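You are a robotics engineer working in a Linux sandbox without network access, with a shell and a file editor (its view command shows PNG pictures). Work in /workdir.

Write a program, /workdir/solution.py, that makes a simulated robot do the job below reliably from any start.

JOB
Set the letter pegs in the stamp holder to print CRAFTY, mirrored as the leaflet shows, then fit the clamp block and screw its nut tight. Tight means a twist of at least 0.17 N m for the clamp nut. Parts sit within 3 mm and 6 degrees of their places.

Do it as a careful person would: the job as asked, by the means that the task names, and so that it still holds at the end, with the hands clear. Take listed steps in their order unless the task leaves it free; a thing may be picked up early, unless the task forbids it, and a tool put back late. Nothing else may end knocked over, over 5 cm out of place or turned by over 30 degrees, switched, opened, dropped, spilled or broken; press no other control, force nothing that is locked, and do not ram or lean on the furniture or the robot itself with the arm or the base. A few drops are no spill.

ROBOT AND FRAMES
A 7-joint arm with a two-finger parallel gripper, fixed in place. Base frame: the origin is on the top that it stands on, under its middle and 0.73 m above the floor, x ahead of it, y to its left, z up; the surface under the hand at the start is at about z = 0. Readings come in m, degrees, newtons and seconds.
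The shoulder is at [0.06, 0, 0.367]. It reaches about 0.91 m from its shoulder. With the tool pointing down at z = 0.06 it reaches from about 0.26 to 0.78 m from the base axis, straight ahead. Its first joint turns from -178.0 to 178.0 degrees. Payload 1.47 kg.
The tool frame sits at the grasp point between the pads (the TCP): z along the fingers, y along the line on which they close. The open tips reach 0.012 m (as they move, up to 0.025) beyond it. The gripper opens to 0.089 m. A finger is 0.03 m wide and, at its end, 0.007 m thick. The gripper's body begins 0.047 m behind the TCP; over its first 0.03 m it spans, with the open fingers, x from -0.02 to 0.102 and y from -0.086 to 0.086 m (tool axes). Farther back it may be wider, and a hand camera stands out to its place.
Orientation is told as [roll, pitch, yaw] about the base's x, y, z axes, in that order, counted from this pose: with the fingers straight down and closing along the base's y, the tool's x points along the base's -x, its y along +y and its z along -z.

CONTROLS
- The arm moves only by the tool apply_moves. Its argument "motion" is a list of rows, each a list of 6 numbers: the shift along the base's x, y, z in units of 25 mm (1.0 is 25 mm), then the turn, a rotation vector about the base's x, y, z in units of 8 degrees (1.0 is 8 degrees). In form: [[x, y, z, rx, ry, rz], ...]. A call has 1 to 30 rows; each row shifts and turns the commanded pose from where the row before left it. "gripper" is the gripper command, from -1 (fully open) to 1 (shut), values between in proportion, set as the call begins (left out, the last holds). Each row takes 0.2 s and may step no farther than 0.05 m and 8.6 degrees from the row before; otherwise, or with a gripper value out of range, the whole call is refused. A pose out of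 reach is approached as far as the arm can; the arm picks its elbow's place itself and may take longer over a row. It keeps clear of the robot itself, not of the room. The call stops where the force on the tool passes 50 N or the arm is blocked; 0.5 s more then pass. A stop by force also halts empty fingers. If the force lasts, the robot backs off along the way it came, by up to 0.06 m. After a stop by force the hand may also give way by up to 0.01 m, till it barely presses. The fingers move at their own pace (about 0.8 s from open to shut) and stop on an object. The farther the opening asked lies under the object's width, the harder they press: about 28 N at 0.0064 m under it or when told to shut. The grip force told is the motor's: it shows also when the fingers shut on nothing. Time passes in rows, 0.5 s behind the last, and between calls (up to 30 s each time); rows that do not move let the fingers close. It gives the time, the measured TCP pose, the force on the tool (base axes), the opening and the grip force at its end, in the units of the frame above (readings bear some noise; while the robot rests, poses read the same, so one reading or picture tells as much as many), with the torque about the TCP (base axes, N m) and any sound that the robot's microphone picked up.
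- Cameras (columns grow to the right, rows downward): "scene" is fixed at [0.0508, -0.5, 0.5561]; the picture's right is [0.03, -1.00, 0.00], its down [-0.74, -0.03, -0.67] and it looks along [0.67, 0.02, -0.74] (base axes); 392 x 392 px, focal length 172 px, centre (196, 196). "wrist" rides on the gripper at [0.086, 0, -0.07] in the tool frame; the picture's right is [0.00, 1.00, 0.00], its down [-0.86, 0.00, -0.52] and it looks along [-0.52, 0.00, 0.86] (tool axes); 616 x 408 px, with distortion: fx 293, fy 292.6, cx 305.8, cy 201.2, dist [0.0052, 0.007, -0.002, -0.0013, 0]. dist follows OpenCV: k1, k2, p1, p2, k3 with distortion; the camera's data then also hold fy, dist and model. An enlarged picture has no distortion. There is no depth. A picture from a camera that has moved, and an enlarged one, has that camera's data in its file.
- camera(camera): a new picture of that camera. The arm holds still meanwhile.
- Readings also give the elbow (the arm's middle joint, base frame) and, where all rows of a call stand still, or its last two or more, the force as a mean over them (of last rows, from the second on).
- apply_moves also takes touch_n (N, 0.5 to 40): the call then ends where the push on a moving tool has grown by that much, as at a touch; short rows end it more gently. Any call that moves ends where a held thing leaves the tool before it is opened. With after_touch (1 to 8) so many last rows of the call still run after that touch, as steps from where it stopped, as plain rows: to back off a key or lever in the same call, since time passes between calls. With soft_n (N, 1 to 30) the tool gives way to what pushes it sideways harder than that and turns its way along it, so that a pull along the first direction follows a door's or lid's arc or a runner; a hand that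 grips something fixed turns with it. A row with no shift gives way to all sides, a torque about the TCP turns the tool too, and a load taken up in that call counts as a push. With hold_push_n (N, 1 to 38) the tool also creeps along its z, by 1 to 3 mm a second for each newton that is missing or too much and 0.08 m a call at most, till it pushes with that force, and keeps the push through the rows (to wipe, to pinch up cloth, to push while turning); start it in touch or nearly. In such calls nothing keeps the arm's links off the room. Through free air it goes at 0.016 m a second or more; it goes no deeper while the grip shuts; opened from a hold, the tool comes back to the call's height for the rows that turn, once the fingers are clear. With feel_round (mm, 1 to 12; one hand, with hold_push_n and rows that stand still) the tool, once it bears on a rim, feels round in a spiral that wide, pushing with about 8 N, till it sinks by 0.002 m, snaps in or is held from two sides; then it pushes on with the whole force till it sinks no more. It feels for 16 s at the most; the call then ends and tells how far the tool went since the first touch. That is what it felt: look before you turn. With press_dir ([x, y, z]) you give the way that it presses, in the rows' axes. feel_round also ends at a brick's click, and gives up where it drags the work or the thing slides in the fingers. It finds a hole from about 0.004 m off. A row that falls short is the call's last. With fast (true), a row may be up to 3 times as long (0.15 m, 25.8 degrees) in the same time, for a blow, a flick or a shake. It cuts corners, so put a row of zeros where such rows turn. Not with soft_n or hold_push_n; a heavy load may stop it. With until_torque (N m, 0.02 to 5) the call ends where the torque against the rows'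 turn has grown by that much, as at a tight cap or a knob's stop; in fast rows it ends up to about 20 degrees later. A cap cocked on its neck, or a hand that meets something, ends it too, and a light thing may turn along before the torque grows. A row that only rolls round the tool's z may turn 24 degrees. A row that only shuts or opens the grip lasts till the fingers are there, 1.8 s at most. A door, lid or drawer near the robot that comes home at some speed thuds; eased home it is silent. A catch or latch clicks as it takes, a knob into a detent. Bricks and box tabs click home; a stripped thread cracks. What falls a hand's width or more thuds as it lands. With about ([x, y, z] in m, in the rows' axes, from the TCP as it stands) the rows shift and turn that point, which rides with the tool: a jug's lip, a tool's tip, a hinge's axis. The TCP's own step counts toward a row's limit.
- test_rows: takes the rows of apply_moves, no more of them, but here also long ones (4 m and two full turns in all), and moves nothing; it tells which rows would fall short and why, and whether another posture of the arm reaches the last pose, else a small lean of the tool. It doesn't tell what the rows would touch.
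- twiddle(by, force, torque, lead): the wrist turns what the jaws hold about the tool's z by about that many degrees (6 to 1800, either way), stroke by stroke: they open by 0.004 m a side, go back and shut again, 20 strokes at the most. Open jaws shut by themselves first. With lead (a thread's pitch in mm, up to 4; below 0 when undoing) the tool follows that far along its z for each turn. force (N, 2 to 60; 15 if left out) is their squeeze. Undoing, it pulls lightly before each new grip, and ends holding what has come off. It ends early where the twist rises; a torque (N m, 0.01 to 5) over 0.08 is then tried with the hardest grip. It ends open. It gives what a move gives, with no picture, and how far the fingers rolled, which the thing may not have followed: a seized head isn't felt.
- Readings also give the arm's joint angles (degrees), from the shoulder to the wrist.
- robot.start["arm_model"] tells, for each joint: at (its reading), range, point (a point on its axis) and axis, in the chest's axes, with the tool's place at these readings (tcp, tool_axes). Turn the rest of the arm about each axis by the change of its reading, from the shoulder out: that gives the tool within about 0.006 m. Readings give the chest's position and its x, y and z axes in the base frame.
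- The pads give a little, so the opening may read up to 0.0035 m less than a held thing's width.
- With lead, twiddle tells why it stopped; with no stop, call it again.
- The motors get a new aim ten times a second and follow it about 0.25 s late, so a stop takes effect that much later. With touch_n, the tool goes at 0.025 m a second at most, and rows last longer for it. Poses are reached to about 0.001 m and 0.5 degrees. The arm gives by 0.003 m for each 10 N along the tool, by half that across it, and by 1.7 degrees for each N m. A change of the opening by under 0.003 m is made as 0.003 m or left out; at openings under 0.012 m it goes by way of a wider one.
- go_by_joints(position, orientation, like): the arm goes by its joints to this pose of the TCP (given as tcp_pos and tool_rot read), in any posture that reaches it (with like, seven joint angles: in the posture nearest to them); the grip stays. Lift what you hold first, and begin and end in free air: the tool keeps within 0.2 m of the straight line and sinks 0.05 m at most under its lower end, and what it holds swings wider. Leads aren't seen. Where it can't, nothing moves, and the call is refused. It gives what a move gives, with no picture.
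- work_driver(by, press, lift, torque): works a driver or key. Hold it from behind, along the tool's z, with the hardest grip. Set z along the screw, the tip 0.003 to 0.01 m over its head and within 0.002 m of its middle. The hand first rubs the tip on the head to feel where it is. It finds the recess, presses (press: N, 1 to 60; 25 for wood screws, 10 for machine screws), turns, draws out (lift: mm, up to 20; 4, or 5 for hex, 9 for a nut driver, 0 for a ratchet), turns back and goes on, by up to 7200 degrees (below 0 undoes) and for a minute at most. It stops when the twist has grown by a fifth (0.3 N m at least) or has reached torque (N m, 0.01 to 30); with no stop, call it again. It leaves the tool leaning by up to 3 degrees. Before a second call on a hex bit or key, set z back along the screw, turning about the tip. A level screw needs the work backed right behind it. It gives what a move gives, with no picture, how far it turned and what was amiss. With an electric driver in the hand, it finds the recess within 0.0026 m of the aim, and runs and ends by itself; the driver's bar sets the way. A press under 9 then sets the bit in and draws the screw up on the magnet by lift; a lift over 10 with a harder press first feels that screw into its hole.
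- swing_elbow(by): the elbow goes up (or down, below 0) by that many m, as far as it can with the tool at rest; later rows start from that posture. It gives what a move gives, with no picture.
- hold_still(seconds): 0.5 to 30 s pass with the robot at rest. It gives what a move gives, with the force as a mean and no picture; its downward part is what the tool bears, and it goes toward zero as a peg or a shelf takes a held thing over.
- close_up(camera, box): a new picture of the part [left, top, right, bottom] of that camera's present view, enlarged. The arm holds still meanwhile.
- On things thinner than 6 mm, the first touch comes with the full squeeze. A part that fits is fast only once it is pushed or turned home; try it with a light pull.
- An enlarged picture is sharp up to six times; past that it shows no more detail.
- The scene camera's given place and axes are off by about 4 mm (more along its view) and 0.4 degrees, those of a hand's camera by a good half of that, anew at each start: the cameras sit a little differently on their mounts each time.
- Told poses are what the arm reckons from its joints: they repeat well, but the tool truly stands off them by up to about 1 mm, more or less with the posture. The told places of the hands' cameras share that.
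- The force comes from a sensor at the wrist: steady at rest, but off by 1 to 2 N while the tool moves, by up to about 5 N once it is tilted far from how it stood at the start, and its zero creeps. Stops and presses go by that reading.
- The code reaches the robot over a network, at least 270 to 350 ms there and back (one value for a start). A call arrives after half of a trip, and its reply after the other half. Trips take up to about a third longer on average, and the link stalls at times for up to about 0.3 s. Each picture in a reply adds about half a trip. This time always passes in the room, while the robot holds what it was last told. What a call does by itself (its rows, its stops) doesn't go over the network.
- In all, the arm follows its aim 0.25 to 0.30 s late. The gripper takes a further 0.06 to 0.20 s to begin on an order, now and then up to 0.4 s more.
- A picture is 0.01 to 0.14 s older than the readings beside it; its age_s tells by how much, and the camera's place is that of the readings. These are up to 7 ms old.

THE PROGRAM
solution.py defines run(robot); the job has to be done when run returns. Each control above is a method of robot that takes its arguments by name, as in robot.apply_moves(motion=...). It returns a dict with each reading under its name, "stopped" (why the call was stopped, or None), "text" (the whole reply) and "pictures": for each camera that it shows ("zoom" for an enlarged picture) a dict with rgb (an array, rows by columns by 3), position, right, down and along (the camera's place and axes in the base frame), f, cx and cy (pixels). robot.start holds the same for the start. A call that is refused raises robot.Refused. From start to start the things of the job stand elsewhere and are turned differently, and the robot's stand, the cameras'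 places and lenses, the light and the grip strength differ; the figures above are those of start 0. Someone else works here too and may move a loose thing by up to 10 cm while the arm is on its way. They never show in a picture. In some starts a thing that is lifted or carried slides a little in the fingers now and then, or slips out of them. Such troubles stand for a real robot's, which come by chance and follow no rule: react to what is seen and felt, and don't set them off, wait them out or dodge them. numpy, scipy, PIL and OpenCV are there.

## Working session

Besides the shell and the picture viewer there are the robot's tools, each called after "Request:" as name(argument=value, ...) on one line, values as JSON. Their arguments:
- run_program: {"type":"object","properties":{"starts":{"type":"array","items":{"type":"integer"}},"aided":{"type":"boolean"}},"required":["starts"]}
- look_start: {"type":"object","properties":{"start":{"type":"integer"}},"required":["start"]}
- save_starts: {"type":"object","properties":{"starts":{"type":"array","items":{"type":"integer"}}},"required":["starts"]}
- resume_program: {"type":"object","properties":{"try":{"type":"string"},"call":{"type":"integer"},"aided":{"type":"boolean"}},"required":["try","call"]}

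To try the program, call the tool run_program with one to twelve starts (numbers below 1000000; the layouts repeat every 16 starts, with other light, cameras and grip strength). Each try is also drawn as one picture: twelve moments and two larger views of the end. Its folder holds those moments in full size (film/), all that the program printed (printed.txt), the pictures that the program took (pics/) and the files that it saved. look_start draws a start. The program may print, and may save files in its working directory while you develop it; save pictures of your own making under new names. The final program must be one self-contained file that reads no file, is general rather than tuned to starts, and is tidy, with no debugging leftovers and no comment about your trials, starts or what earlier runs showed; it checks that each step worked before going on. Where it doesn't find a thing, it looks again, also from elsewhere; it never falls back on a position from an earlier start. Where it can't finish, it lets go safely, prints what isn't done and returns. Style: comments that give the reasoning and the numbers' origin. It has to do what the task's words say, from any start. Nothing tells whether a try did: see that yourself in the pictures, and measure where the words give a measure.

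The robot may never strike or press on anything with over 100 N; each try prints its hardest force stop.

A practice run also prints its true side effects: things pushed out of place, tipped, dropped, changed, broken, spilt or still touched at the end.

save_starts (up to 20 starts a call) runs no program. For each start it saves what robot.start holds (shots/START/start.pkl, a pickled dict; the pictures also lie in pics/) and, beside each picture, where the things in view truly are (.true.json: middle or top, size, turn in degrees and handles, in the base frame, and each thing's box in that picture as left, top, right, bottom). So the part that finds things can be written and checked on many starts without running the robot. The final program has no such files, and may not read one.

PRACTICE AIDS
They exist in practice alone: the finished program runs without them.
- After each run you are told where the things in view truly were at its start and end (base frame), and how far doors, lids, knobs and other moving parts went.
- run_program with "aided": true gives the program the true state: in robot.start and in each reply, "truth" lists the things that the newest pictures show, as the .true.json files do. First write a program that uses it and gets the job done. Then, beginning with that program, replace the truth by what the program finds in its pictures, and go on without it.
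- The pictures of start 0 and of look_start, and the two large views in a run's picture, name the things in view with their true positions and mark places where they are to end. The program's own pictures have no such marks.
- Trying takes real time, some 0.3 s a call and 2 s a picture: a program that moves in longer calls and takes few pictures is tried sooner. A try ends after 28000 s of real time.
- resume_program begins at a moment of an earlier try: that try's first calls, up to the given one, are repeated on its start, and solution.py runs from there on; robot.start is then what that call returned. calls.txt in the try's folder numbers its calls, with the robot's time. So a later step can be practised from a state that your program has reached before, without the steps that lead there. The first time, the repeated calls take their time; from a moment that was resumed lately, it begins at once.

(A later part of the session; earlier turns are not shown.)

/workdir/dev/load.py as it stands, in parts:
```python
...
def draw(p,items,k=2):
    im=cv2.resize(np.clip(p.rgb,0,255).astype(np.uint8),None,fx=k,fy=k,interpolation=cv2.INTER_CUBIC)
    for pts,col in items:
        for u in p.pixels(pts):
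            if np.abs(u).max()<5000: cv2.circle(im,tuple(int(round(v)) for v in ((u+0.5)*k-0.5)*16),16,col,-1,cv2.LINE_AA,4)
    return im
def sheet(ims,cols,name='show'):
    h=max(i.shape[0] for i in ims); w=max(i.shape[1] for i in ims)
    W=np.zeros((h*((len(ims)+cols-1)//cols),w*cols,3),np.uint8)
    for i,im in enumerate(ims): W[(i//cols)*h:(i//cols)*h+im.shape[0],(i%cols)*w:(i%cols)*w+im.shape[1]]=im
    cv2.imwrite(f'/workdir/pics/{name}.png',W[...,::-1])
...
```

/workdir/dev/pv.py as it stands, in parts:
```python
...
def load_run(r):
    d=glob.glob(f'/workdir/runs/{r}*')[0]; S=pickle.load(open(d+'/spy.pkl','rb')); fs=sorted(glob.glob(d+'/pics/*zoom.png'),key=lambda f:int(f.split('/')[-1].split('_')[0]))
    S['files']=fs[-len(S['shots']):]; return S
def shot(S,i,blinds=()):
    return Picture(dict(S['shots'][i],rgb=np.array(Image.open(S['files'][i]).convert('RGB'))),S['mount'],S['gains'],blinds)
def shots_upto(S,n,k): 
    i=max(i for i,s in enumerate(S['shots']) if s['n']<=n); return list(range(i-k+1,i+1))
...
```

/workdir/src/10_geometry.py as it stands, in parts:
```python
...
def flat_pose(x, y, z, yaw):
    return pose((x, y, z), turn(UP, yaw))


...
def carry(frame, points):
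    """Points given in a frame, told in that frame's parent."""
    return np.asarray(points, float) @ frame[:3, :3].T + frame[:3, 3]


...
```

```bash
cd /workdir; cat src/50_worker.py src/60_hands.py
```

```text
# ---------------------------------------------------------------- moving about and looking

HOVER = CLUTTER_TOP + 0.007     # the hand and its load travel with their lowest point here


class Scout:
    """Moves the hand between the things on the bench and keeps track of them."""

    def __init__(self, robot):
        self.arm = Arm(robot)
        self.mount, self.gains = np.eye(4), 1.0
        self.bench = None
        self.held, self.hold = None, None       # the kind in the fingers, and how it sits there
        self.fitted = []

    def balls(self):
        hand = hand_balls(self.arm.opening)
        if self.held is None:
            return hand
        corners = carry(self.hold @ self.held.box[0], box_corners(self.held.box[1]))
        return np.vstack([hand, np.c_[corners, np.zeros(8)]])

    def above(self, tool, balls):
        """The pose raised to where it passes over everything on the mat."""
        lowest = (carry(tool, balls[:, :3])[:, 2] - balls[:, 3]).min()
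        return shifted(tool, max(HOVER - lowest, 0) * UP)

    def reachable(self, tools):
        """Which poses the arm reaches with its links clear of the furniture, and
        how far its last joint has to turn to get there."""
        joints, good, elbow, wrist = self.arm.chain.solve(tools)
        share = np.linspace(0, 1, 6)[:, None, None]
        links = np.vstack([elbow + share * (wrist - elbow), elbow + share[:4] * ((0, 0, 0.367) - elbow)])
        boxes = STAND[2:] + self.bench.backdrop()
        good &= np.min([box_distance(*box, links).min(0) for box in boxes], 0) > 0.045
        return good, joints[:, 6]

    def route(self, goal, onward=()):
        """A way to the goal over all that lies on the bench, and as low as may be,
        provided that the arm can go on from there through the onward poses."""
        arm, balls = self.arm, self.balls()
        good, last_joint = self.reachable([goal, *onward])
        if not good.all():
            return None
        boxes = self.bench.furniture() + [slab((-2, 2), (-2, 2), (0, CLUTTER_TOP))]
        least = min(0.005, clearance([arm.tool, goal], balls, boxes).min() - 0.002)
        ends = polar(arm.tool, arm.state["joint angles"][6]), polar(goal, last_joint[0])
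        for height, inner, outer in ((0, 0, 1), (0.15, 0, 1), (0.15, 0.36, 0.68), (0.22, 0.36, 0.62), (0.3, 0.38, 0.55)):
            bends = [np.r_[np.clip(end[0], inner, outer), end[1], max(end[2], height), end[3:]] for end in ends]
            legs = [arc(a, b) for a, b in zip([ends[0], *bends], [*bends, ends[1]]) if np.any(a != b)]
            # A still row at each bend keeps the lagging arm from cutting the corner.
            path = [each for leg in legs for each in leg + leg[-1:]][:-1] or [goal]
            if clearance(path, balls, boxes).min() > least and arm.can_follow([*path, *onward]):
                return path
        return None

    def go_to_first(self, goals, onwards=None):
        """Goes to the first goal to which there is a way; tells which that was."""
        self.arm.raise_elbow()
        for index, goal in enumerate(goals):
            path = self.route(goal, () if onwards is None else onwards[index])
            if path:
                if not self.arm.follow(path):
                    raise Trouble(f"the way was cut short ({self.arm.state['stopped']})")
                self.arm.raise_elbow()
                return index
        return None

    def go_to_view(self, tools, costs):
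        """Goes to the cheapest of the poses, counting the wrist's turn as well."""
        good, last_joint = self.reachable(tools)
        good &= clearance(tools, self.balls(), self.bench.furniture()) > 0.015
        good &= clearance(tools, self.balls(), self.bench.ground()) > CLUTTER_TOP
        costs = costs + np.abs(last_joint - self.arm.state["joint angles"][6]) / 10
        return self.go_to_first([tools[k] for k in np.argsort(costs) if good[k]][:6]) is not None

    def shoot(self, box):
        """The raw picture, with what hides parts of it."""
        return self.arm.enlarge(box), moved(self.arm.tool, finger_boxes(self.arm.opening))

    def shot_of(self, point, radius):
        return self.shoot(self.arm.box_about(point, radius))

    def develop(self, shot, blinds=()):
        data, fingers = shot
        return Picture(data, self.mount, self.gains, [*fingers, *self.bench.furniture(), *blinds])

    def shots_over(self, x, y):
        """Two enlarged halves of the view from 0.33 m over a place in the mat's frame."""
        pitches, spins = (15, 0, 30, -15, -30), np.arange(0, 360, 30)
        tools = view_poses(carry(self.bench.mat, (x, y, 0)), 0.33, heading(self.bench.mat[:3, 0]) + spins, pitches)
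        # The picture is wider than high, and so is the mat.
        costs = np.add.outer(np.abs(np.subtract(pitches, 15)), 60 * np.abs(np.cos(np.radians(spins)))).ravel()
        if not self.go_to_view(tools, costs):
            return []
        height, width = self.arm.lens["rgb"].shape[:2]
        return [self.shoot([left * width, 0, (left + 0.62) * width, 0.62 * height]) for left in (0, 0.38)]

    def note(self, shots):
        """Records the loose parts that the shots show; tells which these are."""
        bench = self.bench
        blinds = bench.holder_boxes() + [(bench.parts[kind], kind.half) for kind in self.fitted]
        if self.held:
            blinds.append((self.arm.tool @ self.hold, self.held.half + 0.002))
        loose = [kind for kind in KINDS if kind not in self.fitted and kind is not self.held]
        found = sight_parts([self.develop(shot, blinds) for shot in shots], loose, bench.mat, bench.parts)
        for kind, sighting in found.items():
            bench.parts[kind] = sighting.frame_like(bench.parts.get(kind))
        return found

    def examine(self, kind, point):
        """Finds the whole pose of a part from three sides; tells whether it is there.
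        Rays that slant by 32 degrees see the faces as well as the top."""
        bench, shots, rays = self.bench, [], []
        solids = bench.holder_boxes() + bench.part_boxes(kind)
        tools = view_poses(point, 0.22, np.arange(0, 360, 30), (-30, -13, 0, 15, 32, 50))
        eyes = (tools @ CAMERA)[:, :3, 3]
        costs = np.abs(angle(eyes - point, UP) - 32) + 100 * np.array([hidden(eye, point, solids) for eye in eyes])
        for _ in range(3):
            apart = np.min([angle(eyes - point, ray) for ray in rays], 0) if rays else 0
            if self.go_to_view(tools, costs - 3 * np.minimum(apart, 50)):
                shots.append(self.shot_of(point, 0.055))
                rays.append(carry(self.arm.tool, CAMERA[:3, 3]) - point)
        if len(shots) < 2:
            return False
        sighting = sight_askew([self.develop(shot, solids) for shot in shots], kind, point, solids + bench.ground())
        if sighting.score > SURE:
            bench.parts[kind] = sighting.frame_like(bench.parts.get(kind))
        return sighting.score > SURE

    def make_out(self, kind, shots):
        """Examines the spots of the shots that look most like a part lying askew."""
        bench, suspects = self.bench, []
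        for shot in shots:
            picture = self.develop(shot, bench.part_boxes(kind))
            for _, pixel in likely_pixels(picture, [kind], bench.mat):
                on_holder = hidden(picture.eye, picture.on_level(pixel, 0), bench.holder_boxes()[:4])
                sighting = sight_askew([picture], kind, picture.on_level(pixel, 0.05 if on_holder else 0.02))
                suspects.append((sighting.score * ramp(sighting.in_sight, 0.2, 0.8), sighting.frame[:3, 3]))
        tried = []
        for score, point in sorted(suspects, key=lambda each: -each[0]):
            if score > SURE - 0.1 and len(tried) < 2 and all(np.linalg.norm(point - other) > 0.015 for other in tried):
                tried.append(point)
                if self.examine(kind, point):
                    return True
        return False

    def find_mat(self):
        """From the fixed camera; failing that, the hand camera looks all round."""
        arm = self.arm
        pictures = [Picture(each) for each in arm.state["pictures"].values()]
        for _ in range(5):
            mat, share = search_mat(pictures)
            if share > 0.45:
                return mat
            now = polar(arm.tool, arm.state["joint angles"][6])
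            arm.follow(arc(now, np.r_[now[:3], wrap(now[3] + 80) * 0.9, now[4:]]))
            pictures.append(Picture(arm.robot.camera(camera="wrist")["pictures"]["wrist"]))
        raise Trouble("the mat is nowhere to be seen")

    def survey(self):
        """Finds the mat, the holder, the leaflet and the parts."""
        self.bench = bench = Bench(self.find_mat())
        side = np.sign(within(bench.mat, self.arm.tool[:3, 3])[0]) or 1
        shots = [shot for x, y in ((0.19, -0.07), (0.19, 0.11), (-0.19, 0.11), (-0.19, -0.07))
                 for shot in self.shots_over(side * x, y)]
        pictures = [self.develop(shot) for shot in shots]
        bench.mat, _ = fit_mat(pictures, search_mat(pictures)[0])
        self.gains = white_balance(pictures, bench.mat)
        self.calibrate()
        bench.leaflet = find_leaflet([Picture(data, self.mount, 1.0, fingers) for data, fingers in shots], bench.mat)
        self.note(shots)
        for kind in ORDER:
            if kind not in bench.parts:
                self.make_out(kind, shots)

    def calibrate(self):
        """Looks at the holder with the hand upright and turned four ways, which
        shows where the hand's axis truly lies in the camera's view."""
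        bench, shots = self.bench, []
        stations = [(-0.03, 0.15, 90), (-0.03, 0.105, 180), (0.03, 0.15, 270), (0.03, 0.105, 0)]
        tools = [[bench.mat @ pose((x, 0, z), turn(UP, spin + extra) @ FINGERS_DOWN) for extra in (0, 25, -25)]
                 for x, z, spin in stations]
        for index in np.argsort(self.reachable([each[0] for each in tools])[1]):
            if self.go_to_first(tools[index]) is not None:
                shots.append(self.shot_of(carry(bench.mat, (0, 0, 0.03)), 0.075))
        holder, self.mount, share = fit_holder([self.develop(shot) for shot in shots], bench.mat)
        if len(shots) < 3 or share < 0.6:
            raise Trouble("the holder is not seen clearly")
        bench.holder = holder
        bench.mat = flat_pose(*holder[:2, 3], 0, heading(holder[:3, 0]))

    def search(self, kind, near):
        """Looks for a part, first about the given place and then all over the bench."""
        self.bench.parts.pop(kind, None)
        near = within(self.bench.mat, near)[:2]
        places = sorted(itertools.product((-0.36, -0.12, 0.12, 0.36), (-0.24, -0.06, 0.12)),
                        key=lambda place: np.linalg.norm(place - near))
        for place in [near, *places]:
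            shots = self.shots_over(*place)
            if kind in self.note(shots) or self.make_out(kind, shots):
                return
        raise Trouble(f"{kind.name} is nowhere to be seen")
# ---------------------------------------------------------------- taking and leaving parts

FITTING, TURNING, ROUGH = "fitting", "turning", "rough"     # what a hold is good for


class Handler(Scout):
    """Picks parts up, wherever and however they lie, and sets them down."""

    def room_for(self, tools, balls, without):
        """The room that the hand has on its way straight down to each pose. The
        tips may come 2 mm closer to what is under them: a touch stops them there."""
        boxes = self.bench.obstacles(without) + self.bench.ground()
        room = [clearance([shifted(tool, rise * UP) for tool in tools], balls, boxes)
                for rise in (0.002, 0.015, 0.03, 0.06)]
        return np.min(room, 0)

    def best_first(self, tools, balls, without):
        """The indices of the poses that the hand can come down to, by room and ease."""
        room = self.room_for(tools, balls, without)
        good, last_joint = self.reachable(tools)
        cost = np.abs(last_joint - self.arm.state["joint angles"][6]) / 180 - 400 * np.minimum(room, 0.005)
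        return [k for k in np.argsort(cost + np.arange(len(tools)) / len(tools)) if good[k] and room[k] > LEAST_ROOM]

    def grasps(self, kind):
        """Holds worth trying, each with what it is good for."""
        bench, frame = self.bench, self.bench.parts[kind]
        if frame[2, 2] > 0.9:
            holds = fitting_holds(kind)
            for k in self.best_first(frame @ np.linalg.inv(holds), grip_balls(held_width(kind, holds[0])), kind):
                if kind.is_round or self.reachable([bench.seat(kind) @ np.linalg.inv(holds[k])])[0][0]:
                    yield holds[k], FITTING
        for use, holds in ((TURNING, relay_holds), (ROUGH, rough_holds)):
            for hold in holds(kind, frame, bench):
                if self.best_first([frame @ np.linalg.inv(hold)], grip_balls(held_width(kind, hold)), kind):
                    yield hold, use

    def come_over(self, kind, doubtful):
        """Brings the open hand over the part, till a fresh picture shows it where it was expected."""
        bench = self.bench
        for _ in range(6):
            place = bench.parts[kind][:3, 3]
            if (doubtful or not bench.stands_plainly(kind)) and not self.examine(kind, place):
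                self.search(kind, place)
            expected = bench.parts[kind]
            for hold, use in itertools.islice(self.grasps(kind), 40):
                tool, balls = expected @ np.linalg.inv(hold), grip_balls(held_width(kind, hold))
                if self.go_to_first([self.above(tool, balls)], [[tool]]) is not None:
                    break
            else:
                raise Trouble(f"the hand cannot get at {kind.name}")
            self.arm.open_to(held_width(kind, hold) + 2 * FINGER_ROOM)
            if kind not in self.note([self.shot_of(expected[:3, 3], 0.055)]):
                self.search(kind, expected[:3, 3])
                continue
            frame = bench.parts[kind]
            if (gap(frame, expected) < 0.012 and np.linalg.norm(turn_between(expected, frame)) < 15
                    and self.room_for([frame @ np.linalg.inv(hold)], balls, kind)[0] > LEAST_ROOM - 0.001):
                return hold, use
        raise Trouble(f"{kind.name} is not seen in the same place twice")

    def pick(self, kind, doubtful):
        """Lifts a part; tells what its hold is good for."""
        arm = self.arm
        hold, use = self.come_over(kind, doubtful)
        width, frame = held_width(kind, hold), self.bench.parts[kind]
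        tool = frame @ np.linalg.inv(hold)
        arm.move(self.above(tool, grip_balls(width)))
        if not arm.move(tool, touch_n=5):
            if gap(arm.tool, tool) > 0.0025:
                raise Trouble(f"the hand met something on its way down to {kind.name}")
            arm.ease_off()
        arm.open_to(0)
        self.held, self.hold = kind, hold.copy()
        self.hold[[0, 2], 3] = within(arm.tool, frame[:3, 3])[[0, 2]]
        del self.bench.parts[kind]
        self.lift()
        # The pads give, so the opening may read up to 3.5 mm less than the width.
        return use if -0.0035 < arm.opening - width < 0.0015 else ROUGH

    def lift(self):
        """Straight up, till the hand and its load are over everything else."""
        goal = self.above(self.arm.tool, self.balls())
        if gap(goal, self.arm.tool) > 0.001:
            free = self.arm.move(goal, touch_n=12) if self.held else self.arm.move(goal, step=0.02)
            self.check_grip()
            if not free:
                raise Trouble("something holds the hand down")

    def check_grip(self):
        """No part is thinner than the nut's 9 mm."""
        if self.held and self.arm.opening < 0.005:
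            name, self.held = self.held.name, None
            raise Trouble(f"{name} is not in the fingers")

    def let_go(self):
        """Opens the fingers and draws them off; the part is taken to be where they left it."""
        self.check_grip()
        kind, self.held = self.held, None
        self.bench.parts[kind] = self.arm.tool @ self.hold
        self.arm.open_to(self.arm.opening + 2 * FINGER_ROOM)
        self.lift()

    def look_at_hold(self, radius):
        """Measures how the part sits in the fingers now: it may have slid or swivelled."""
        self.check_grip()
        kind, tool = self.held, self.arm.tool
        shot = self.shot_of(carry(tool, self.hold[:3, 3] + 0.015 * UP), radius)
        sighting = sight_held(self.develop(shot), kind, tool, self.hold, grip_middle(kind, self.hold))
        if sighting.score < SURE - 0.1:
            raise Trouble(f"{kind.name} is not seen clearly in the fingers")
        # The pads centre the part more truly than the picture shows.
        centred, self.hold = self.hold[1, 3], np.linalg.inv(tool) @ sighting.frame_like(tool @ self.hold)
        self.hold[1, 3] = centred
        return shot

    def set_down(self):
        """Stands the held part on a free spot of the mat, as near to upright as the hold allows."""
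        arm, kind = self.arm, self.held
        balls = grip_balls(arm.opening)
        for _ in range(4):
            for frames in resting_poses(kind, self.hold, self.bench.free_spots(kind, arm.tool[:3, 3])):
                tools = frames @ np.linalg.inv(self.hold)
                order = self.best_first(tools, balls, kind)[:3]
                index = self.go_to_first([self.above(tools[k], self.balls()) for k in order], tools[order, None])
                if index is not None:
                    break
            else:
                break
            self.note([self.look_at_hold(0.07)])
            tool = frames[order[index]] @ np.linalg.inv(self.hold)
            if self.room_for([tool], self.balls(), kind)[0] > -0.001 and self.room_for([tool], balls, kind)[0] > LEAST_ROOM:
                arm.move(self.above(tool, self.balls()))
                arm.move(shifted(tool, -0.002 * UP), touch_n=4)
                arm.ease_off()
                return self.let_go()
        self.put_aside()

    def put_aside(self):
        """Lowers a part of unknown hold onto a free spot till it touches, and lets it settle there."""
        arm, kind = self.arm, self.held
        for spot in self.bench.free_spots(kind, arm.tool[:3, 3]):
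            tools = np.array([pose(spot + (tip_reach(arm.opening) + 0.002) * UP, turn(UP, spin) @ FINGERS_DOWN)
                              for spin in range(0, 360, 20)])
            order = self.best_first(tools, grip_balls(arm.opening), kind)[:3]
            # The longest part may hang 50 mm under the tips.
            index = self.go_to_first([shifted(tools[k], (HOVER + 0.045) * UP) for k in order], tools[order, None])
            if index is not None:
                arm.move(tools[order[index]], touch_n=3)
                arm.ease_off()
                self.let_go()
                del self.bench.parts[kind]
                return
        raise Trouble(f"there is no place to set {kind.name} down")
```

```bash
cd /workdir; cat src/70_job.py; cat dev/spy.py dev/build.py dev/rep.py dev/lg.sh dev/pv.py
```

```text
# ---------------------------------------------------------------- the job

NUT_PITCH = 1.0         # mm a turn, as on any M6 stud
NUT_TORQUE = 0.25       # N m: half as much again as is asked for
THREAD_START = 0.007    # the nut slides freely down the stud's tip to within this of its seat


class Fitter(Handler):
    """Puts the parts into the holder one by one."""

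    def __init__(self, robot):
        super().__init__(robot)
        self.doubtful = False       # something went wrong, and seated parts may have been jolted

    def line_up(self, kind, offset=0.0):
        """Brings the held part over its seat, by a picture that shows both; gives
        the tool's pose with the part seated, but for the offset along the channel."""
        arm, bench = self.arm, self.bench

        def seated(spin):
            return bench.seat(kind) @ flat_pose(offset, 0, 0, spin) @ np.linalg.inv(self.hold)

        spins = np.arange(0, 360, 10 if kind.is_round else 360)
        # The nut may be turned any way; the wrist is kept mid-range for the strokes that follow.
        good, last_joint = self.reachable([seated(spin) for spin in spins])
        spins = spins[np.argsort(np.abs(last_joint) + 1000 * ~good)][:6]
        index = self.go_to_first([self.above(seated(spin), self.balls()) for spin in spins],
                                 [[seated(spin)] for spin in spins])
        if index is None:
            raise Trouble(f"the arm cannot bring {kind.name} to the holder")
        shot = self.look_at_hold(0.06)
        blinds = [(arm.tool @ self.hold, kind.half + 0.001), *bench.part_boxes()]
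        bench.holder = follow_holder(self.develop(shot, blinds), bench.holder)
        tool = seated(spins[index])
        if not fits_still(kind, within(self.hold, tip_reach(arm.opening) * UP), angle(tool[:3, 2], -UP)):
            raise Trouble(f"{kind.name} has slid too far in the fingers")
        arm.move(self.above(tool, self.balls()))
        return tool

    def lower(self, tool, touch):
        """Goes down toward the pose and 2 mm past it; gives the height still missing."""
        self.arm.move(shifted(tool, -0.002 * UP), touch_n=touch)
        self.check_grip()
        return self.arm.tool[2, 3] - tool[2, 3]

    def feel_for_stud(self, tool):
        """With the hole's rim on the stud's tip, feels round till the part slips over it."""
        self.arm.follow([], hold_push_n=6, feel_round=3)
        self.check_grip()
        return self.arm.tool[2, 3] - tool[2, 3]

    def fit_peg(self, kind):
        """Down 5 mm beside its place, then along the channel till it meets its neighbour."""
        # The rails' friction takes a few newtons, so a touch counts from 9 N on.
        # A peg that lands on a rail is left 10 mm too high.
        if self.lower(self.line_up(kind, 0.005), touch=9) > 0.005:
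            raise Trouble(f"{kind.name} does not go down between the rails")
        self.arm.ease_off()
        for _ in range(3):
            # Rubbing on a rail can pass for the touch, so it counts only near the seat.
            missing = within(self.bench.seat(kind), (self.arm.tool @ self.hold)[:3, 3])[0]
            if missing > 0.0008:
                self.arm.shift(-(missing + 0.004) * self.bench.holder[:3, 0], step=0.001, touch_n=4)
        self.let_go()

    def fit_block(self, kind):
        tool = self.line_up(kind)
        if self.lower(tool, touch=9) > 0.003 and self.feel_for_stud(tool) > 0.003:
            raise Trouble(f"{kind.name} does not go down over the stud")
        self.arm.ease_off()
        self.let_go()

    def fit_nut(self, kind):
        tool = self.line_up(kind)
        if self.lower(tool, touch=4) > THREAD_START and self.feel_for_stud(tool) > THREAD_START:
            raise Trouble(f"{kind.name} does not go onto the stud")
        self.bench.parts[kind], self.held = self.arm.tool @ self.hold, None
        self.tighten(tool[2, 3])

    def tighten(self, height):
        """Runs the nut down and tightens it; height is the tool's with the nut on the block.
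        It is tight when the torque is met there, and met again within a few degrees."""
        arm, met = self.arm, False
        for _ in range(10):
            reply = arm.twiddle(by=720, lead=NUT_PITCH, torque=NUT_TORQUE)
            missing = arm.tool[2, 3] - height
            met_before, met = met, "rose to the torque" in str(reply["stopped"])
            if met and met_before and reply["fingers rolled"] < 45 or missing < -0.003:
                break
        self.lift()
        if not (met and abs(missing) < 0.003):
            raise Trouble(f"{NUT.name} does not come tight")
        self.bench.parts[NUT] = self.bench.seat(NUT)

    def tighten_again(self):
        """A nut that sits on the thread can't be lifted off; the fingers go back round it."""
        hold, use = self.come_over(NUT, doubtful=False)
        if use != FITTING or not self.arm.move(self.bench.parts[NUT] @ np.linalg.inv(hold), touch_n=5):
            raise Trouble(f"the fingers cannot get round {NUT.name}")
        self.tighten((self.bench.seat(NUT) @ np.linalg.inv(hold))[2, 3])

    def is_seated(self, kind, shot):
        """Whether the shot shows the part in its place. Of the 3 mm and 6 degrees
        that the job allows, 0.7 mm and 2 degrees are kept for the picture's error.
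        The stud hides the dark holes, so the block and the nut score lower here."""
        bench = self.bench
        seat = bench.seat(kind)
        sighting = sight_seated(self.develop(shot, bench.part_boxes(kind) + bench.holder_boxes()), kind, seat)
        if sighting.score < SURE - 0.12:
            return False
        bench.parts[kind] = frame = sighting.frame_like(seat)
        return gap(frame, seat) < 0.0023 and np.linalg.norm(turn_between(seat, frame)) < 4

    def review(self):
        """Looks at the whole row from above, and if in doubt from a second side.
        From the first part that is out of place on, the parts count as loose again."""
        bench, seated = self.bench, set()
        middle, spins = carry(bench.holder, (0, 0, 0.05)), np.arange(0, 360, 30)
        for pitches in ((15, 5, 25), (-5, -15, 35)):
            tools = view_poses(middle, 0.2, heading(bench.holder[:3, 0]) + spins, pitches)
            costs = np.add.outer((0, 10, 20), 60 * np.abs(np.cos(np.radians(spins)))).ravel()
            if len(seated) < len(self.fitted) and self.go_to_view(tools, costs):
                shot = self.shot_of(middle, 0.065)
                bench.holder = follow_holder(self.develop(shot, bench.part_boxes()), bench.holder)
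                seated |= {kind for kind in self.fitted if kind not in seated and self.is_seated(kind, shot)}
        self.fitted = list(itertools.takewhile(seated.__contains__, self.fitted))

    def next_step(self):
        """Does what is due: finds what is lost, clears the holder of what is out
        of place, or brings the next part."""
        bench, kind = self.bench, ORDER[len(self.fitted)]
        for lost in ORDER:
            if lost not in bench.parts:
                self.search(lost, self.arm.tool[:3, 3])
        strays = [each for each in ORDER if each not in self.fitted and bench.is_on_holder(each)]
        if NUT in strays and np.linalg.norm((bench.parts[NUT] - bench.seat(NUT))[:3, 3] * (4, 4, 1)) < 0.012:
            if kind is not NUT:
                raise Trouble(f"{kind.name} is out of place, with the nut already on")
            self.tighten_again()
        elif strays:
            # The one on top, or else the one nearest to the open end, is in nobody's way.
            stray = max(strays, key=lambda each: within(bench.holder, bench.parts[each][:3, 3]) @ (1, 0, 10))
            return self.put_aside() if self.pick(stray, doubtful=True) == ROUGH else self.set_down()
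        else:
            if self.doubtful and self.fitted:
                self.review()
            if kind is not ORDER[len(self.fitted)]:
                return
            doubtful, self.doubtful = self.doubtful, False
            use = self.pick(kind, doubtful)
            if use != FITTING:
                return self.put_aside() if use == ROUGH else self.set_down()
            {BLOCK: self.fit_block, NUT: self.fit_nut}.get(kind, self.fit_peg)(kind)
        self.fitted.append(kind)
        if kind in (PEGS[-1], NUT) or not self.is_seated(kind, self.shot_of(bench.seat(kind)[:3, 3], 0.05)):
            self.review()
        if kind not in self.fitted:
            raise Trouble(f"{ORDER[len(self.fitted)].name} is not in its place")

    def recover(self):
        """Leaves the hand empty and clear of everything."""
        for remedy in (self.lift, self.put_aside, self.let_go):
            try:
                if self.held:
                    remedy()
            except Trouble as trouble:
                print(f"While freeing the hand: {trouble}.")
        if self.arm.opening < 0.03:
            self.arm.open_to(0.034)
        self.arm.move(self.above(self.arm.tool, self.balls()), step=0.02)

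    def work(self):
        """Eight parts take eight steps if all goes well; the rest are for turning parts and for mishaps."""
        setbacks = 0
        for _ in range(40):
            if len(self.fitted) == len(ORDER) or setbacks == 12:
                return
            try:
                self.next_step()
            except Trouble as trouble:
                print(f"Setback: {trouble}.")
                setbacks, self.doubtful = setbacks + 1, True
                self.recover()


def run(robot):
    fitter = Fitter(robot)
    try:
        fitter.survey()
        fitter.work()
    except (Trouble, robot.Refused) as trouble:
        print(f"Stopped: {trouble}.")
    missing = [kind.name for kind in ORDER if kind not in fitter.fitted]
    print(f"Not done: {', '.join(missing)}." if missing else "The stamp is set and its nut is tight.")
# ---- dev only: logs what the program does, and compares with the truth when aided
import pickle, time, traceback
np.set_printoptions(precision=1, suppress=True, linewidth=200)
_NAMES = dict(zip(KINDS, ['red letter peg','white letter peg','orange letter peg','blue letter peg','yellow letter peg','green letter peg','clamp block','clamp nut','pink letter peg','purple letter peg']))
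_S = dict(t=0, truth={}, depth=0, log=None, n=0, shots=[], state=[])
def _log(*a):
    _S['log'].write(f"{_S['t']:6.1f} #{_S['n']:<3d} " + ' ' * _S['depth'] + ' '.join(str(x) for x in a) + '\n'); _S['log'].flush()
class _Robot:
    def __init__(s, robot): s._r = robot; s.start = robot.start; s.Refused = robot.Refused
    def __getattr__(s, name):
        def call(**kw):
            _S['n'] += 1
            r = getattr(s._r, name)(**kw)
            _S['t'] = r.get('t', _S['t'])
            if 'truth' in r and r.get('pictures'): _S['truth'] = {t['name']: t for t in r['truth']} if isinstance(r['truth'], list) else r['truth']
            odd = {k: v for k, v in r.items() if k not in ('t','tcp_pos','tool_rot','force','ft_torque','gripper_width','finger_force','joint angles','elbow','chest position','chest axes','stopped','text','pictures','truth','mean force') and 'joints allow' not in k}
            if name == 'close_up': _S['shots'].append(dict(r['pictures']['zoom'], n=_S['n'], truth=_S['truth']))
            if name != 'test_rows' and name != 'close_up' and name != 'swing_elbow' and (r['stopped'] or odd or name != 'apply_moves' or len(kw) > 1) and not ('gripper' in kw and kw['gripper'] < 1):
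                _log('.', name, {k: (round(v, 3) if isinstance(v, float) else v) for k, v in kw.items() if k != 'motion'}, 'z%.4f w%.4f' % (r['tcp_pos'][2], r['gripper_width']), 'F', r.get('mean force', r['force']), 'q7 %.0f' % r['joint angles'][6], str(r['stopped'] or '').replace('the force on the tool changed by as much as was asked','touch')[:50], str({k: v for k, v in odd.items() if 'stopped' not in k} or '')[:200])
            return r
        return call
def _err(kind, frame):
    T = _S['truth'].get(_NAMES[kind])
    if not T: return ''
    c = carry(frame, (0, 0, 0.001 if 'peg' in kind.name else -0.0015 * (kind is NUT)))
    return f"err {(c - T['centre']) * 1e3} dyaw {wrap(heading(frame[:3,0]) - T['yaw']):.1f} tilt {angle(frame[:3,2], UP):.0f}/{T.get('tilt')}"
def _wrap(cls, name, after=None):
    inner = getattr(cls, name)
    def outer(self, *a, **k):
        _log(name, *[x.name for x in a if isinstance(x, Kind)]); _S['depth'] += 1
        try:
            r = inner(self, *a, **k)
            if after: after(self, r, *a)
            return r
        except Trouble as t: _log('!!', t); raise
        finally: _S['depth'] -= 1
    setattr(cls, name, outer)
def _after_note(self, found, *a):
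    for k, s in found.items():
        if len(a[0]) > 2 or np.linalg.norm(s.pictures[0].pixels(s.frame[:3,3]) - np.array(s.pictures[0].rgb.shape[1::-1]) / 2) < 120 or s.score < .75:
            _log(f'= {k.name} {s.score:.2f} at', within(self.bench.mat, s.frame[:3,3]) * 1e3, _err(k, self.bench.parts[k]))
def _after_cal(self, r):
    T = _S['truth'].get('stamp holder'); h = self.bench.holder
    _log('= mount', self.mount[:3,3] * 1e3, 'holder z %.1f' % (h[2,3] * 1e3), *(((h[:2,3] - T['centre'][:2]) * 1e3, 'dyaw %.2f' % wrap(heading(h[:3,0]) - T['yaw'])) if T else ()))
def _after_hold(self, r, *a):
    _log('= hold', self.hold[:3,3] * 1e3, 'swivel %.1f' % np.degrees(np.arcsin(self.hold[0,2])), _err(self.held, self.arm.tool @ self.hold))
def _after_seated(self, r, kind, shot):
    T = _S['truth'].get(_NAMES[kind]); H = _S['truth'].get('stamp holder')
    _log('=', r, within(self.bench.seat(kind), self.bench.parts[kind][:3,3]) * 1e3, _err(kind, self.bench.parts[kind]))
def _after_over(self, r, kind, *a):
    _log('=', r[1], 'w %.0f' % (held_width(kind, r[0]) * 1e3), 'hold', r[0][:3,3] * 1e3, 'pitch %.0f' % angle((self.bench.parts[kind] @ np.linalg.inv(r[0]))[:3,2], -UP))
_AFTER = dict(note=_after_note, calibrate=_after_cal, look_at_hold=_after_hold, is_seated=_after_seated, come_over=_after_over)
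for _cls in (Scout, Handler, Fitter):
    for _name, _f in list(vars(_cls).items()):
        if callable(_f) and _name not in ('__init__','balls','above','reachable','route','go_to_first','go_to_view','shoot','develop','shot_of','work','lower','room_for','best_first','grasps','check_grip','lift','shots_over') and not _name.startswith('_') and not getattr(_f, 'quiet', 0):
            _wrap(_cls, _name, _AFTER.get(_name))
_sight_held, _sight_seated = sight_held, sight_seated
def sight_held(*a):
    T = _S['truth'].get(_NAMES[a[1]])
    s = _sight_held(*a); _log('~ held %.2f' % s.score, np.round(s.terms * 100), 'was', a[3][:3,3] * 1e3, 'true', T and within(a[2], T['centre']) * 1e3); _S['state'].append(('held', _S['n'], a[1].name, a[0].camera, a[0].blinds, a[2:], s.frame)); return s
def sight_seated(*a):
    s = _sight_seated(*a); _log('~ seated %.2f' % s.score, np.round(s.terms * 100)); _S['state'].append(('seated', _S['n'], a[1].name, a[0].camera, a[0].blinds, a[2:], s.frame)); return s
_sight_askew = sight_askew
def sight_askew(*a):
    s = _sight_askew(*a); _log('~ askew x%d %s %.2f' % (len(a[0]), a[1].name, s.score), np.round(s.terms * 100), 'at', within(_S['me'].bench.mat, s.frame[:3,3]) * 1e3, _err(a[1], s.frame))
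    if len(a[0]) > 1: pickle.dump((a[0], a[1].name, a[2:], s.frame, _S['truth'].get(_NAMES[a[1]])), open('askew%d.pkl' % _S['n'], 'wb')) if 0 else _S['state'].append(('askew', _S['n'], a[1].name, [p.camera for p in a[0]], [p.blinds for p in a[0]], a[2:], s.frame))
    return s
_init = Scout.__init__
def _keep(self, robot): _S['me'] = self; _init(self, robot)
Scout.__init__ = _keep
_run = run
def run(robot):
    _S['log'] = open('log.txt', 'w'); t0 = time.process_time()
    try: _run(_Robot(robot))
    except Exception: _log(traceback.format_exc()); print(traceback.format_exc()[-700:])
    me = _S['me']
    print('t %.0f cpu %.0f calls %d' % (_S['t'], time.process_time() - t0, _S['n']))
    pickle.dump(dict(shots=[{k: v for k, v in s.items() if k != 'rgb'} for s in _S['shots']], state=_S['state'], mount=me.mount, gains=me.gains, holder=me.bench and me.bench.holder, leaflet=me.bench and me.bench.leaflet), open('spy.pkl', 'wb'))
import glob,sys
s='\n\n'.join(open(f).read() for f in sorted(glob.glob('/workdir/src/*.py')))
for extra in sys.argv[1:]: s+='\n\n'+open(f'/workdir/dev/{extra}.py').read()
open('/workdir/solution.py','w').write(s); compile(s,'solution.py','exec'); print(len(s.splitlines()),'lines')
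# summary of tries: rep.py first_run_number [v]
import glob,sys,re
for d in sorted(glob.glob('/workdir/runs/*')):
    n=int(d.split('/')[-1][:3])
    if n<int(sys.argv[1]) or (len(sys.argv)>2 and n>int(sys.argv[2])): continue
    try: L=open(d+'/log.txt').read().splitlines()
    except Exception: continue
    out=[]; last=''
    for l in L:
        m=re.match(r'\s*[\d.]+ #(\d+)\s+(.*)',l)
        if not m: continue
        c,t=m.groups()
        if t.startswith('pick '): cur=t.split()[-1]
        if t.startswith('!!') and t!=last: out.append(f'#{c} {t[:60]}')
        if t.startswith(('= turning','= rough')): out.append(f'#{c} {cur} {t[2:7]} {t.split()[3]} p{t.split()[-1]}')
        if t.startswith(('search','make_out','feel_for','put_aside','tighten_again')): out.append(f'#{c} {t}')
        if t.startswith('= False'): out.append(f'#{c} {t[:26]}')
        if t.startswith('~ held'):
            v=re.findall(r'\[([^\]]*)\]',t)
            if len(v)>2:
                a,b=[[float(x) for x in q.split()] for q in v[1:3]]
                if abs(a[0]-b[0])>2.5 or abs(a[2]-b[2])>3.2: out.append(f'#{c} SLID {cur} {b[0]-a[0]:.0f},{b[2]-a[2]:.0f}')
            if float(t.split()[2])<.72: out.append(f'#{c} {cur} {t[:11]}')
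        if t.startswith('= hold') and abs(float(t.split('swivel')[1].split()[0]))>4 and not any('turn' in o for o in out[-3:]): out.append(f'#{c} {cur} '+t[t.index('swivel'):][:12])
        if t.startswith('~ askew x') and t[9]!='1' and float(re.search(r' (-?\d\.\d\d) ',t).group(1))<.75: out.append(f'#{c} {t[:32]}')
        last=t
    print(d.split('/')[-1],L[-1].split()[0],'s:','; '.join(out)[:900])
# lg.sh RUN from to
awk -F'#' -v a=$2 -v b=$3 '{split($2,x," "); n=x[1]; if(n>=a&&n<=b) print}' /workdir/runs/$1*/log.txt | cut -d'#' -f2- | sed 's/  */ /g; s/apply_moves//; s/; the commanded.*//' | grep -v "^[0-9]* \(note\|let_go\|look_at_hold\|is_seated\|line_up\|come_over\)" | cut -c1-170
# pv.py RUN cols span call [call...]: crops of the fits recorded by the spy, with the fitted edges
exec(open('/workdir/dev/load.py').read())
import json
from PIL import Image
def load_run(r):
    d=glob.glob(f'/workdir/runs/{r}*')[0]; S=pickle.load(open(d+'/spy.pkl','rb')); fs=sorted(glob.glob(d+'/pics/*zoom.png'),key=lambda f:int(f.split('/')[-1].split('_')[0]))
    S['files']=fs[-len(S['shots']):]; return S
def shot(S,i,blinds=()):
    return Picture(dict(S['shots'][i],rgb=np.array(Image.open(S['files'][i]).convert('RGB'))),S['mount'],S['gains'],blinds)
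def shots_upto(S,n,k): 
    i=max(i for i,s in enumerate(S['shots']) if s['n']<=n); return list(range(i-k+1,i+1))
def by_name(n): return next(k for k in KINDS if k.name==n)
class Fake: pass
if __name__=='__main__' and len(sys.argv)>4:
    S=load_run(sys.argv[1]); ims=[]
    for n in map(int,sys.argv[4:]):
        for st in S['state']:
            if st[1]==n:
                for i in shots_upto(S,n,len(st[3]) if st[0]=='askew' else 1):
                    s=Fake(); s.kind=by_name(st[2]); s.frame=st[-1]; ims.append(crop(shot(S,i),s,260,[f'{n} {st[0]}'],float(sys.argv[3])))
    sheet(ims,int(sys.argv[2]))
```

```bash
cd /workdir; cat dev/x_nut.py; cat dev/load.py; cat dev/mont.py; ls runs; ls runs/017_start4/pics | head -80 | tr '\n' ' '; sh dev/lg.sh 017_start4 95 140
```

```text
def _nut_truth(tag):
    T=_S['truth'].get('clamp nut'); _log('NUT',tag,T and (T['centre'],T['yaw'],T['tilt']))
def _fit_nut(self, kind):
    arm=self.arm
    tool=self.line_up(kind); _nut_truth('over'); _log('seated tool z',tool[2,3])
    arm.move(tool,touch_n=4); _nut_truth('touch')
    axis=pose((arm.tool@self.hold)[:3,3])
    for k in range(6):
        start=arm.tool
        arm.follow([axis@flat_pose(0,0,0,-d)@np.linalg.inv(axis)@start for d in range(8,49,8)],hold_push_n=4); _nut_truth(k)
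    for k in range(8):
        arm.state=arm.robot.twiddle(by=360,lead=1.75,torque=.25); _log(arm.state['text'][-300:].replace('\n','|') if k==0 else ''); arm.shift(0*UP); _nut_truth('tw'); _log(arm.state['tcp_pos'],arm.state['tool_rot'])
    raise SystemError
Fitter.fit_nut=_fit_nut
def _run(robot):
    f=Fitter(robot); f.search=None; f.survey(); f.install(BLOCK); f.install(NUT)
import glob,pickle,sys,time
def source(*skip):
    return '\n\n'.join(open(f).read() for f in sorted(glob.glob('/workdir/src/*.py')) if not any(s in f for s in skip))
exec(source())
np.set_printoptions(precision=2,suppress=True,linewidth=170)
def data(n): return pickle.load(open(f'/workdir/data/{n}.pkl','rb'))
def true_holder(d):
    h=d['truth']['stamp holder']; return flat_pose(h['centre'][0],h['centre'][1],0,h['yaw'])
def draw(p,items,k=2):
    im=cv2.resize(np.clip(p.rgb,0,255).astype(np.uint8),None,fx=k,fy=k,interpolation=cv2.INTER_CUBIC)
    for pts,col in items:
        for u in p.pixels(pts):
            if np.abs(u).max()<5000: cv2.circle(im,tuple(int(round(v)) for v in ((u+0.5)*k-0.5)*16),16,col,-1,cv2.LINE_AA,4)
    return im
def sheet(ims,cols,name='show'):
    h=max(i.shape[0] for i in ims); w=max(i.shape[1] for i in ims)
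    W=np.zeros((h*((len(ims)+cols-1)//cols),w*cols,3),np.uint8)
    for i,im in enumerate(ims): W[(i//cols)*h:(i//cols)*h+im.shape[0],(i%cols)*w:(i%cols)*w+im.shape[1]]=im
    cv2.imwrite(f'/workdir/pics/{name}.png',W[...,::-1])
NAMES=dict(zip(['red','white','orange','blue','yellow','green','block','nut','pink','purple'],KINDS))
def kind_of(name): return next(k for c,k in NAMES.items() if c in name.split())
def true_name(kind): c=next(c for c,k in NAMES.items() if k is kind); return 'clamp '+c if c in('block','nut') else c+' letter peg'
def crop(p,s,size=150,extra=(),span=0.04):
    k=s.kind; p=p or s.pictures[0]; c=p.pixels(s.frame[:3,3]); r=span/p.pixel_size(s.frame[:3,3]); z=size/2/r
    M=np.array([[z,0,size/2-z*c[0]],[0,z,size/2-z*c[1]]]); im=cv2.warpAffine(np.clip(p.rgb,0,255).astype(np.uint8),M,(size,size),flags=cv2.INTER_CUBIC)
    seen=k.edges.seen_from(within(s.frame,p.eye))[0]
    for pts,col in ((k.edges.points[seen],(255,0,255)),(k.marks[k.marks[:,2]*within(s.frame,p.eye)[2]>0][::2],(0,255,255))):
        for u in p.pixels(carry(s.frame,pts)): cv2.circle(im,tuple(int(v) for v in (M@np.r_[u,1])*16),8,col,-1,cv2.LINE_AA,4)
    for i,t in enumerate(extra): cv2.putText(im,t,(2,11+12*i),0,0.36,(255,255,0),1)
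    return im
import sys
from PIL import Image, ImageDraw
out=sys.argv[1]; cols=int(sys.argv[2]); sc=float(sys.argv[3]); fs=sys.argv[4:]
w,h=int(616*sc),int(411*sc)
W=Image.new('RGB',(w*cols,h*((len(fs)+cols-1)//cols)))
for i,f in enumerate(fs):
    im=Image.open(f).convert('RGB'); k=min(w/im.width,h/im.height); im=im.resize((int(im.width*k),int(im.height*k)),Image.LANCZOS)
    ImageDraw.Draw(im).text((3,3),f.split('/')[-1][:-4],fill=(255,255,0))
    W.paste(im,((i%cols)*w,(i//cols)*h))
W.save(out)
002_start1
004_start0
005_start0
006_start0
007_start0
008_start3
008_start7
009_start0
009_start1
009_start10
009_start11
009_start12
009_start13
009_start2
009_start4
009_start5
009_start6
009_start8
009_start9
010_start14
010_start15
011_start2
012_start0
013_start0
014_start0
015_start16
016_start0
017_start1
017_start2
017_start3
017_start4
018_start16
000_scene.json 000_scene.png 000_wrist.json 000_wrist.png 006_zoom.json 006_zoom.png 007_zoom.json 007_zoom.png 010_zoom.json 010_zoom.png 011_zoom.json 011_zoom.png 015_zoom.json 015_zoom.png 016_zoom.json 016_zoom.png 019_zoom.json 019_zoom.png 020_zoom.json 020_zoom.png 026_zoom.json 026_zoom.png 030_zoom.json 030_zoom.png 033_zoom.json 033_zoom.png 037_zoom.json 037_zoom.png 042_zoom.json 042_zoom.png 063_zoom.json 063_zoom.png 064_zoom.json 064_zoom.png 068_zoom.json 068_zoom.png 072_zoom.json 072_zoom.png 077_zoom.json 077_zoom.png 082_zoom.json 082_zoom.png 085_zoom.json 085_zoom.png 089_zoom.json 089_zoom.png 093_zoom.json 093_zoom.png 100_zoom.json 100_zoom.png 110_zoom.json 110_zoom.png 120_zoom.json 120_zoom.png 129_zoom.json 129_zoom.png 137_zoom.json 137_zoom.png 140_zoom.json 140_zoom.png 143_zoom.json 143_zoom.png 147_zoom.json 147_zoom.png 151_zoom.json 151_zoom.png 159_zoom.json 159_zoom.png 167_zoom.json 167_zoom.png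 171_zoom.json 171_zoom.png 182_zoom.json 182_zoom.png 183_zoom.json 183_zoom.png 186_zoom.json 186_zoom.png 190_zoom.json 190_zoom.png 97 = peg Y 1.00 at [119.6 90.8 25.3] err [-0.7 -0.4 2.3] dyaw 0.3 tilt 0/0
97 = fitting w 20 hold [-9.5 -0. 25. ] pitch 0
99 .  {'touch_n': 5} z0.0502 w0.0338 F [0.57, -0.04, -0.23] q7 86 
100 .  {'gripper': 1.0} z0.0503 w0.0202 F [0.73, -0.06, 0.01] q7 86 
101 .  {'touch_n': 12} z0.1151 w0.0202 F [0.88, -0.05, -0.38] q7 85 
101 fit_peg peg Y
104 ~ held 0.87 [ 79. 96. 0. 50. 100.] was [-9.8 -0. 25. ] true [-10.2 -0.4 26.4]
104 = hold [-10. -0. 26.4] swivel 1.1 err [-0.4 -0.2 1. ] dyaw 0.1 tilt 1/0
106 .  {'touch_n': 9} z0.0723 w0.0202 F [-0.97, 0.53, 6.73] q7 51 
108 .  {'touch_n': 4} z0.0733 w0.0202 F [0.5, -1.1, -0.4] q7 52 stopped in row 10: touch
111 ~ seated 0.92 [ 89. 96. 6. 50. 100.]
111 = True [-0.5 -0.5 0. ] err [-0.2 -0.3 0.3] dyaw -0.0 tilt 0/0
111 next_step
111 pick peg T
111 examine peg T
120 ~ askew x3 peg T 0.82 [ 77. 100. 50. 150. 100.] at [-165. 124.7 24.1] err [0.1 0.2 1.1] dyaw -0.3 tilt 0/0
124 = peg T 0.92 at [-164.6 124.9 24.1] err [ 0.3 -0.2 1.1] dyaw 0.0 tilt 0/0
124 = peg E 0.72 at [-230. 70. 23.] err [0.3 0.1 0. ] dyaw 0.0 tilt 0/0
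124 = fitting w 20 hold [-9.5 -0. 25. ] pitch 0
126 .  {'touch_n': 5} z0.0494 w0.0338 F [0.31, 0.04, -0.1] q7 66 
127 .  {'gripper': 1.0} z0.0495 w0.0202 F [0.26, 0.11, -0.01] q7 66 
128 .  {'touch_n': 12} z0.1154 w0.0202 F [0.58, 0.13, -0.15] q7 51 
128 fit_peg peg T
131 ~ held 0.79 [ 74. 100. 63. 50. 100.] was [-9.5 -0. 25.4] true [-9.5 0.1 25.3]
131 = hold [-9.6 -0. 26.4] swivel 0.4 err [ 0.1 0.1 -0.1] dyaw 0.3 tilt 0/1
133 .  {'touch_n': 9} z0.0716 w0.0202 F [-0.47, 0.53, 4.59] q7 59 stopped in row 4: touch
135 .  {'touch_n': 4} z0.0732 w0.0202 F [0.8, -0.5, 0.0] q7 60 stopped in row 10: touch
138 ~ seated 0.98 [ 98. 97. 3. 50. 100.]
138 = True [0. 0.1 0. ] err [0.1 0.6 0.3] dyaw -0.1 tilt 0/0
138 next_step
138 pick peg F
```

```bash
cd /workdir; cat > dev/t_follow.py <<'E'
exec(open('/workdir/dev/pv.py').read().split("if __name__")[0])
S=load_run('017_start4')
ims=[]
for st in S['state']:
    if st[0]=='held' and st[2] in('clamp block','peg F','peg C','clamp nut'):
        i=shots_upto(S,st[1],1)[0]; p=shot(S,i); T=S['shots'][i]['truth']['stamp holder']
        H=flat_pose(*T['centre'][:2],S['holder'][2,3],T['yaw'])
        ims.append(draw(p,[(carry(H,HOLDER_EDGES.points[::2]),(255,0,255))],1))
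        print(st[1],st[2],p.rgb.shape)
sheet(ims[-4:],2)
E
python dev/t_follow.py
```

```text
177 peg F (411, 616, 3)
308 peg C (411, 616, 3)
331 clamp block (411, 616, 3)
350 clamp nut (411, 616, 3)
```

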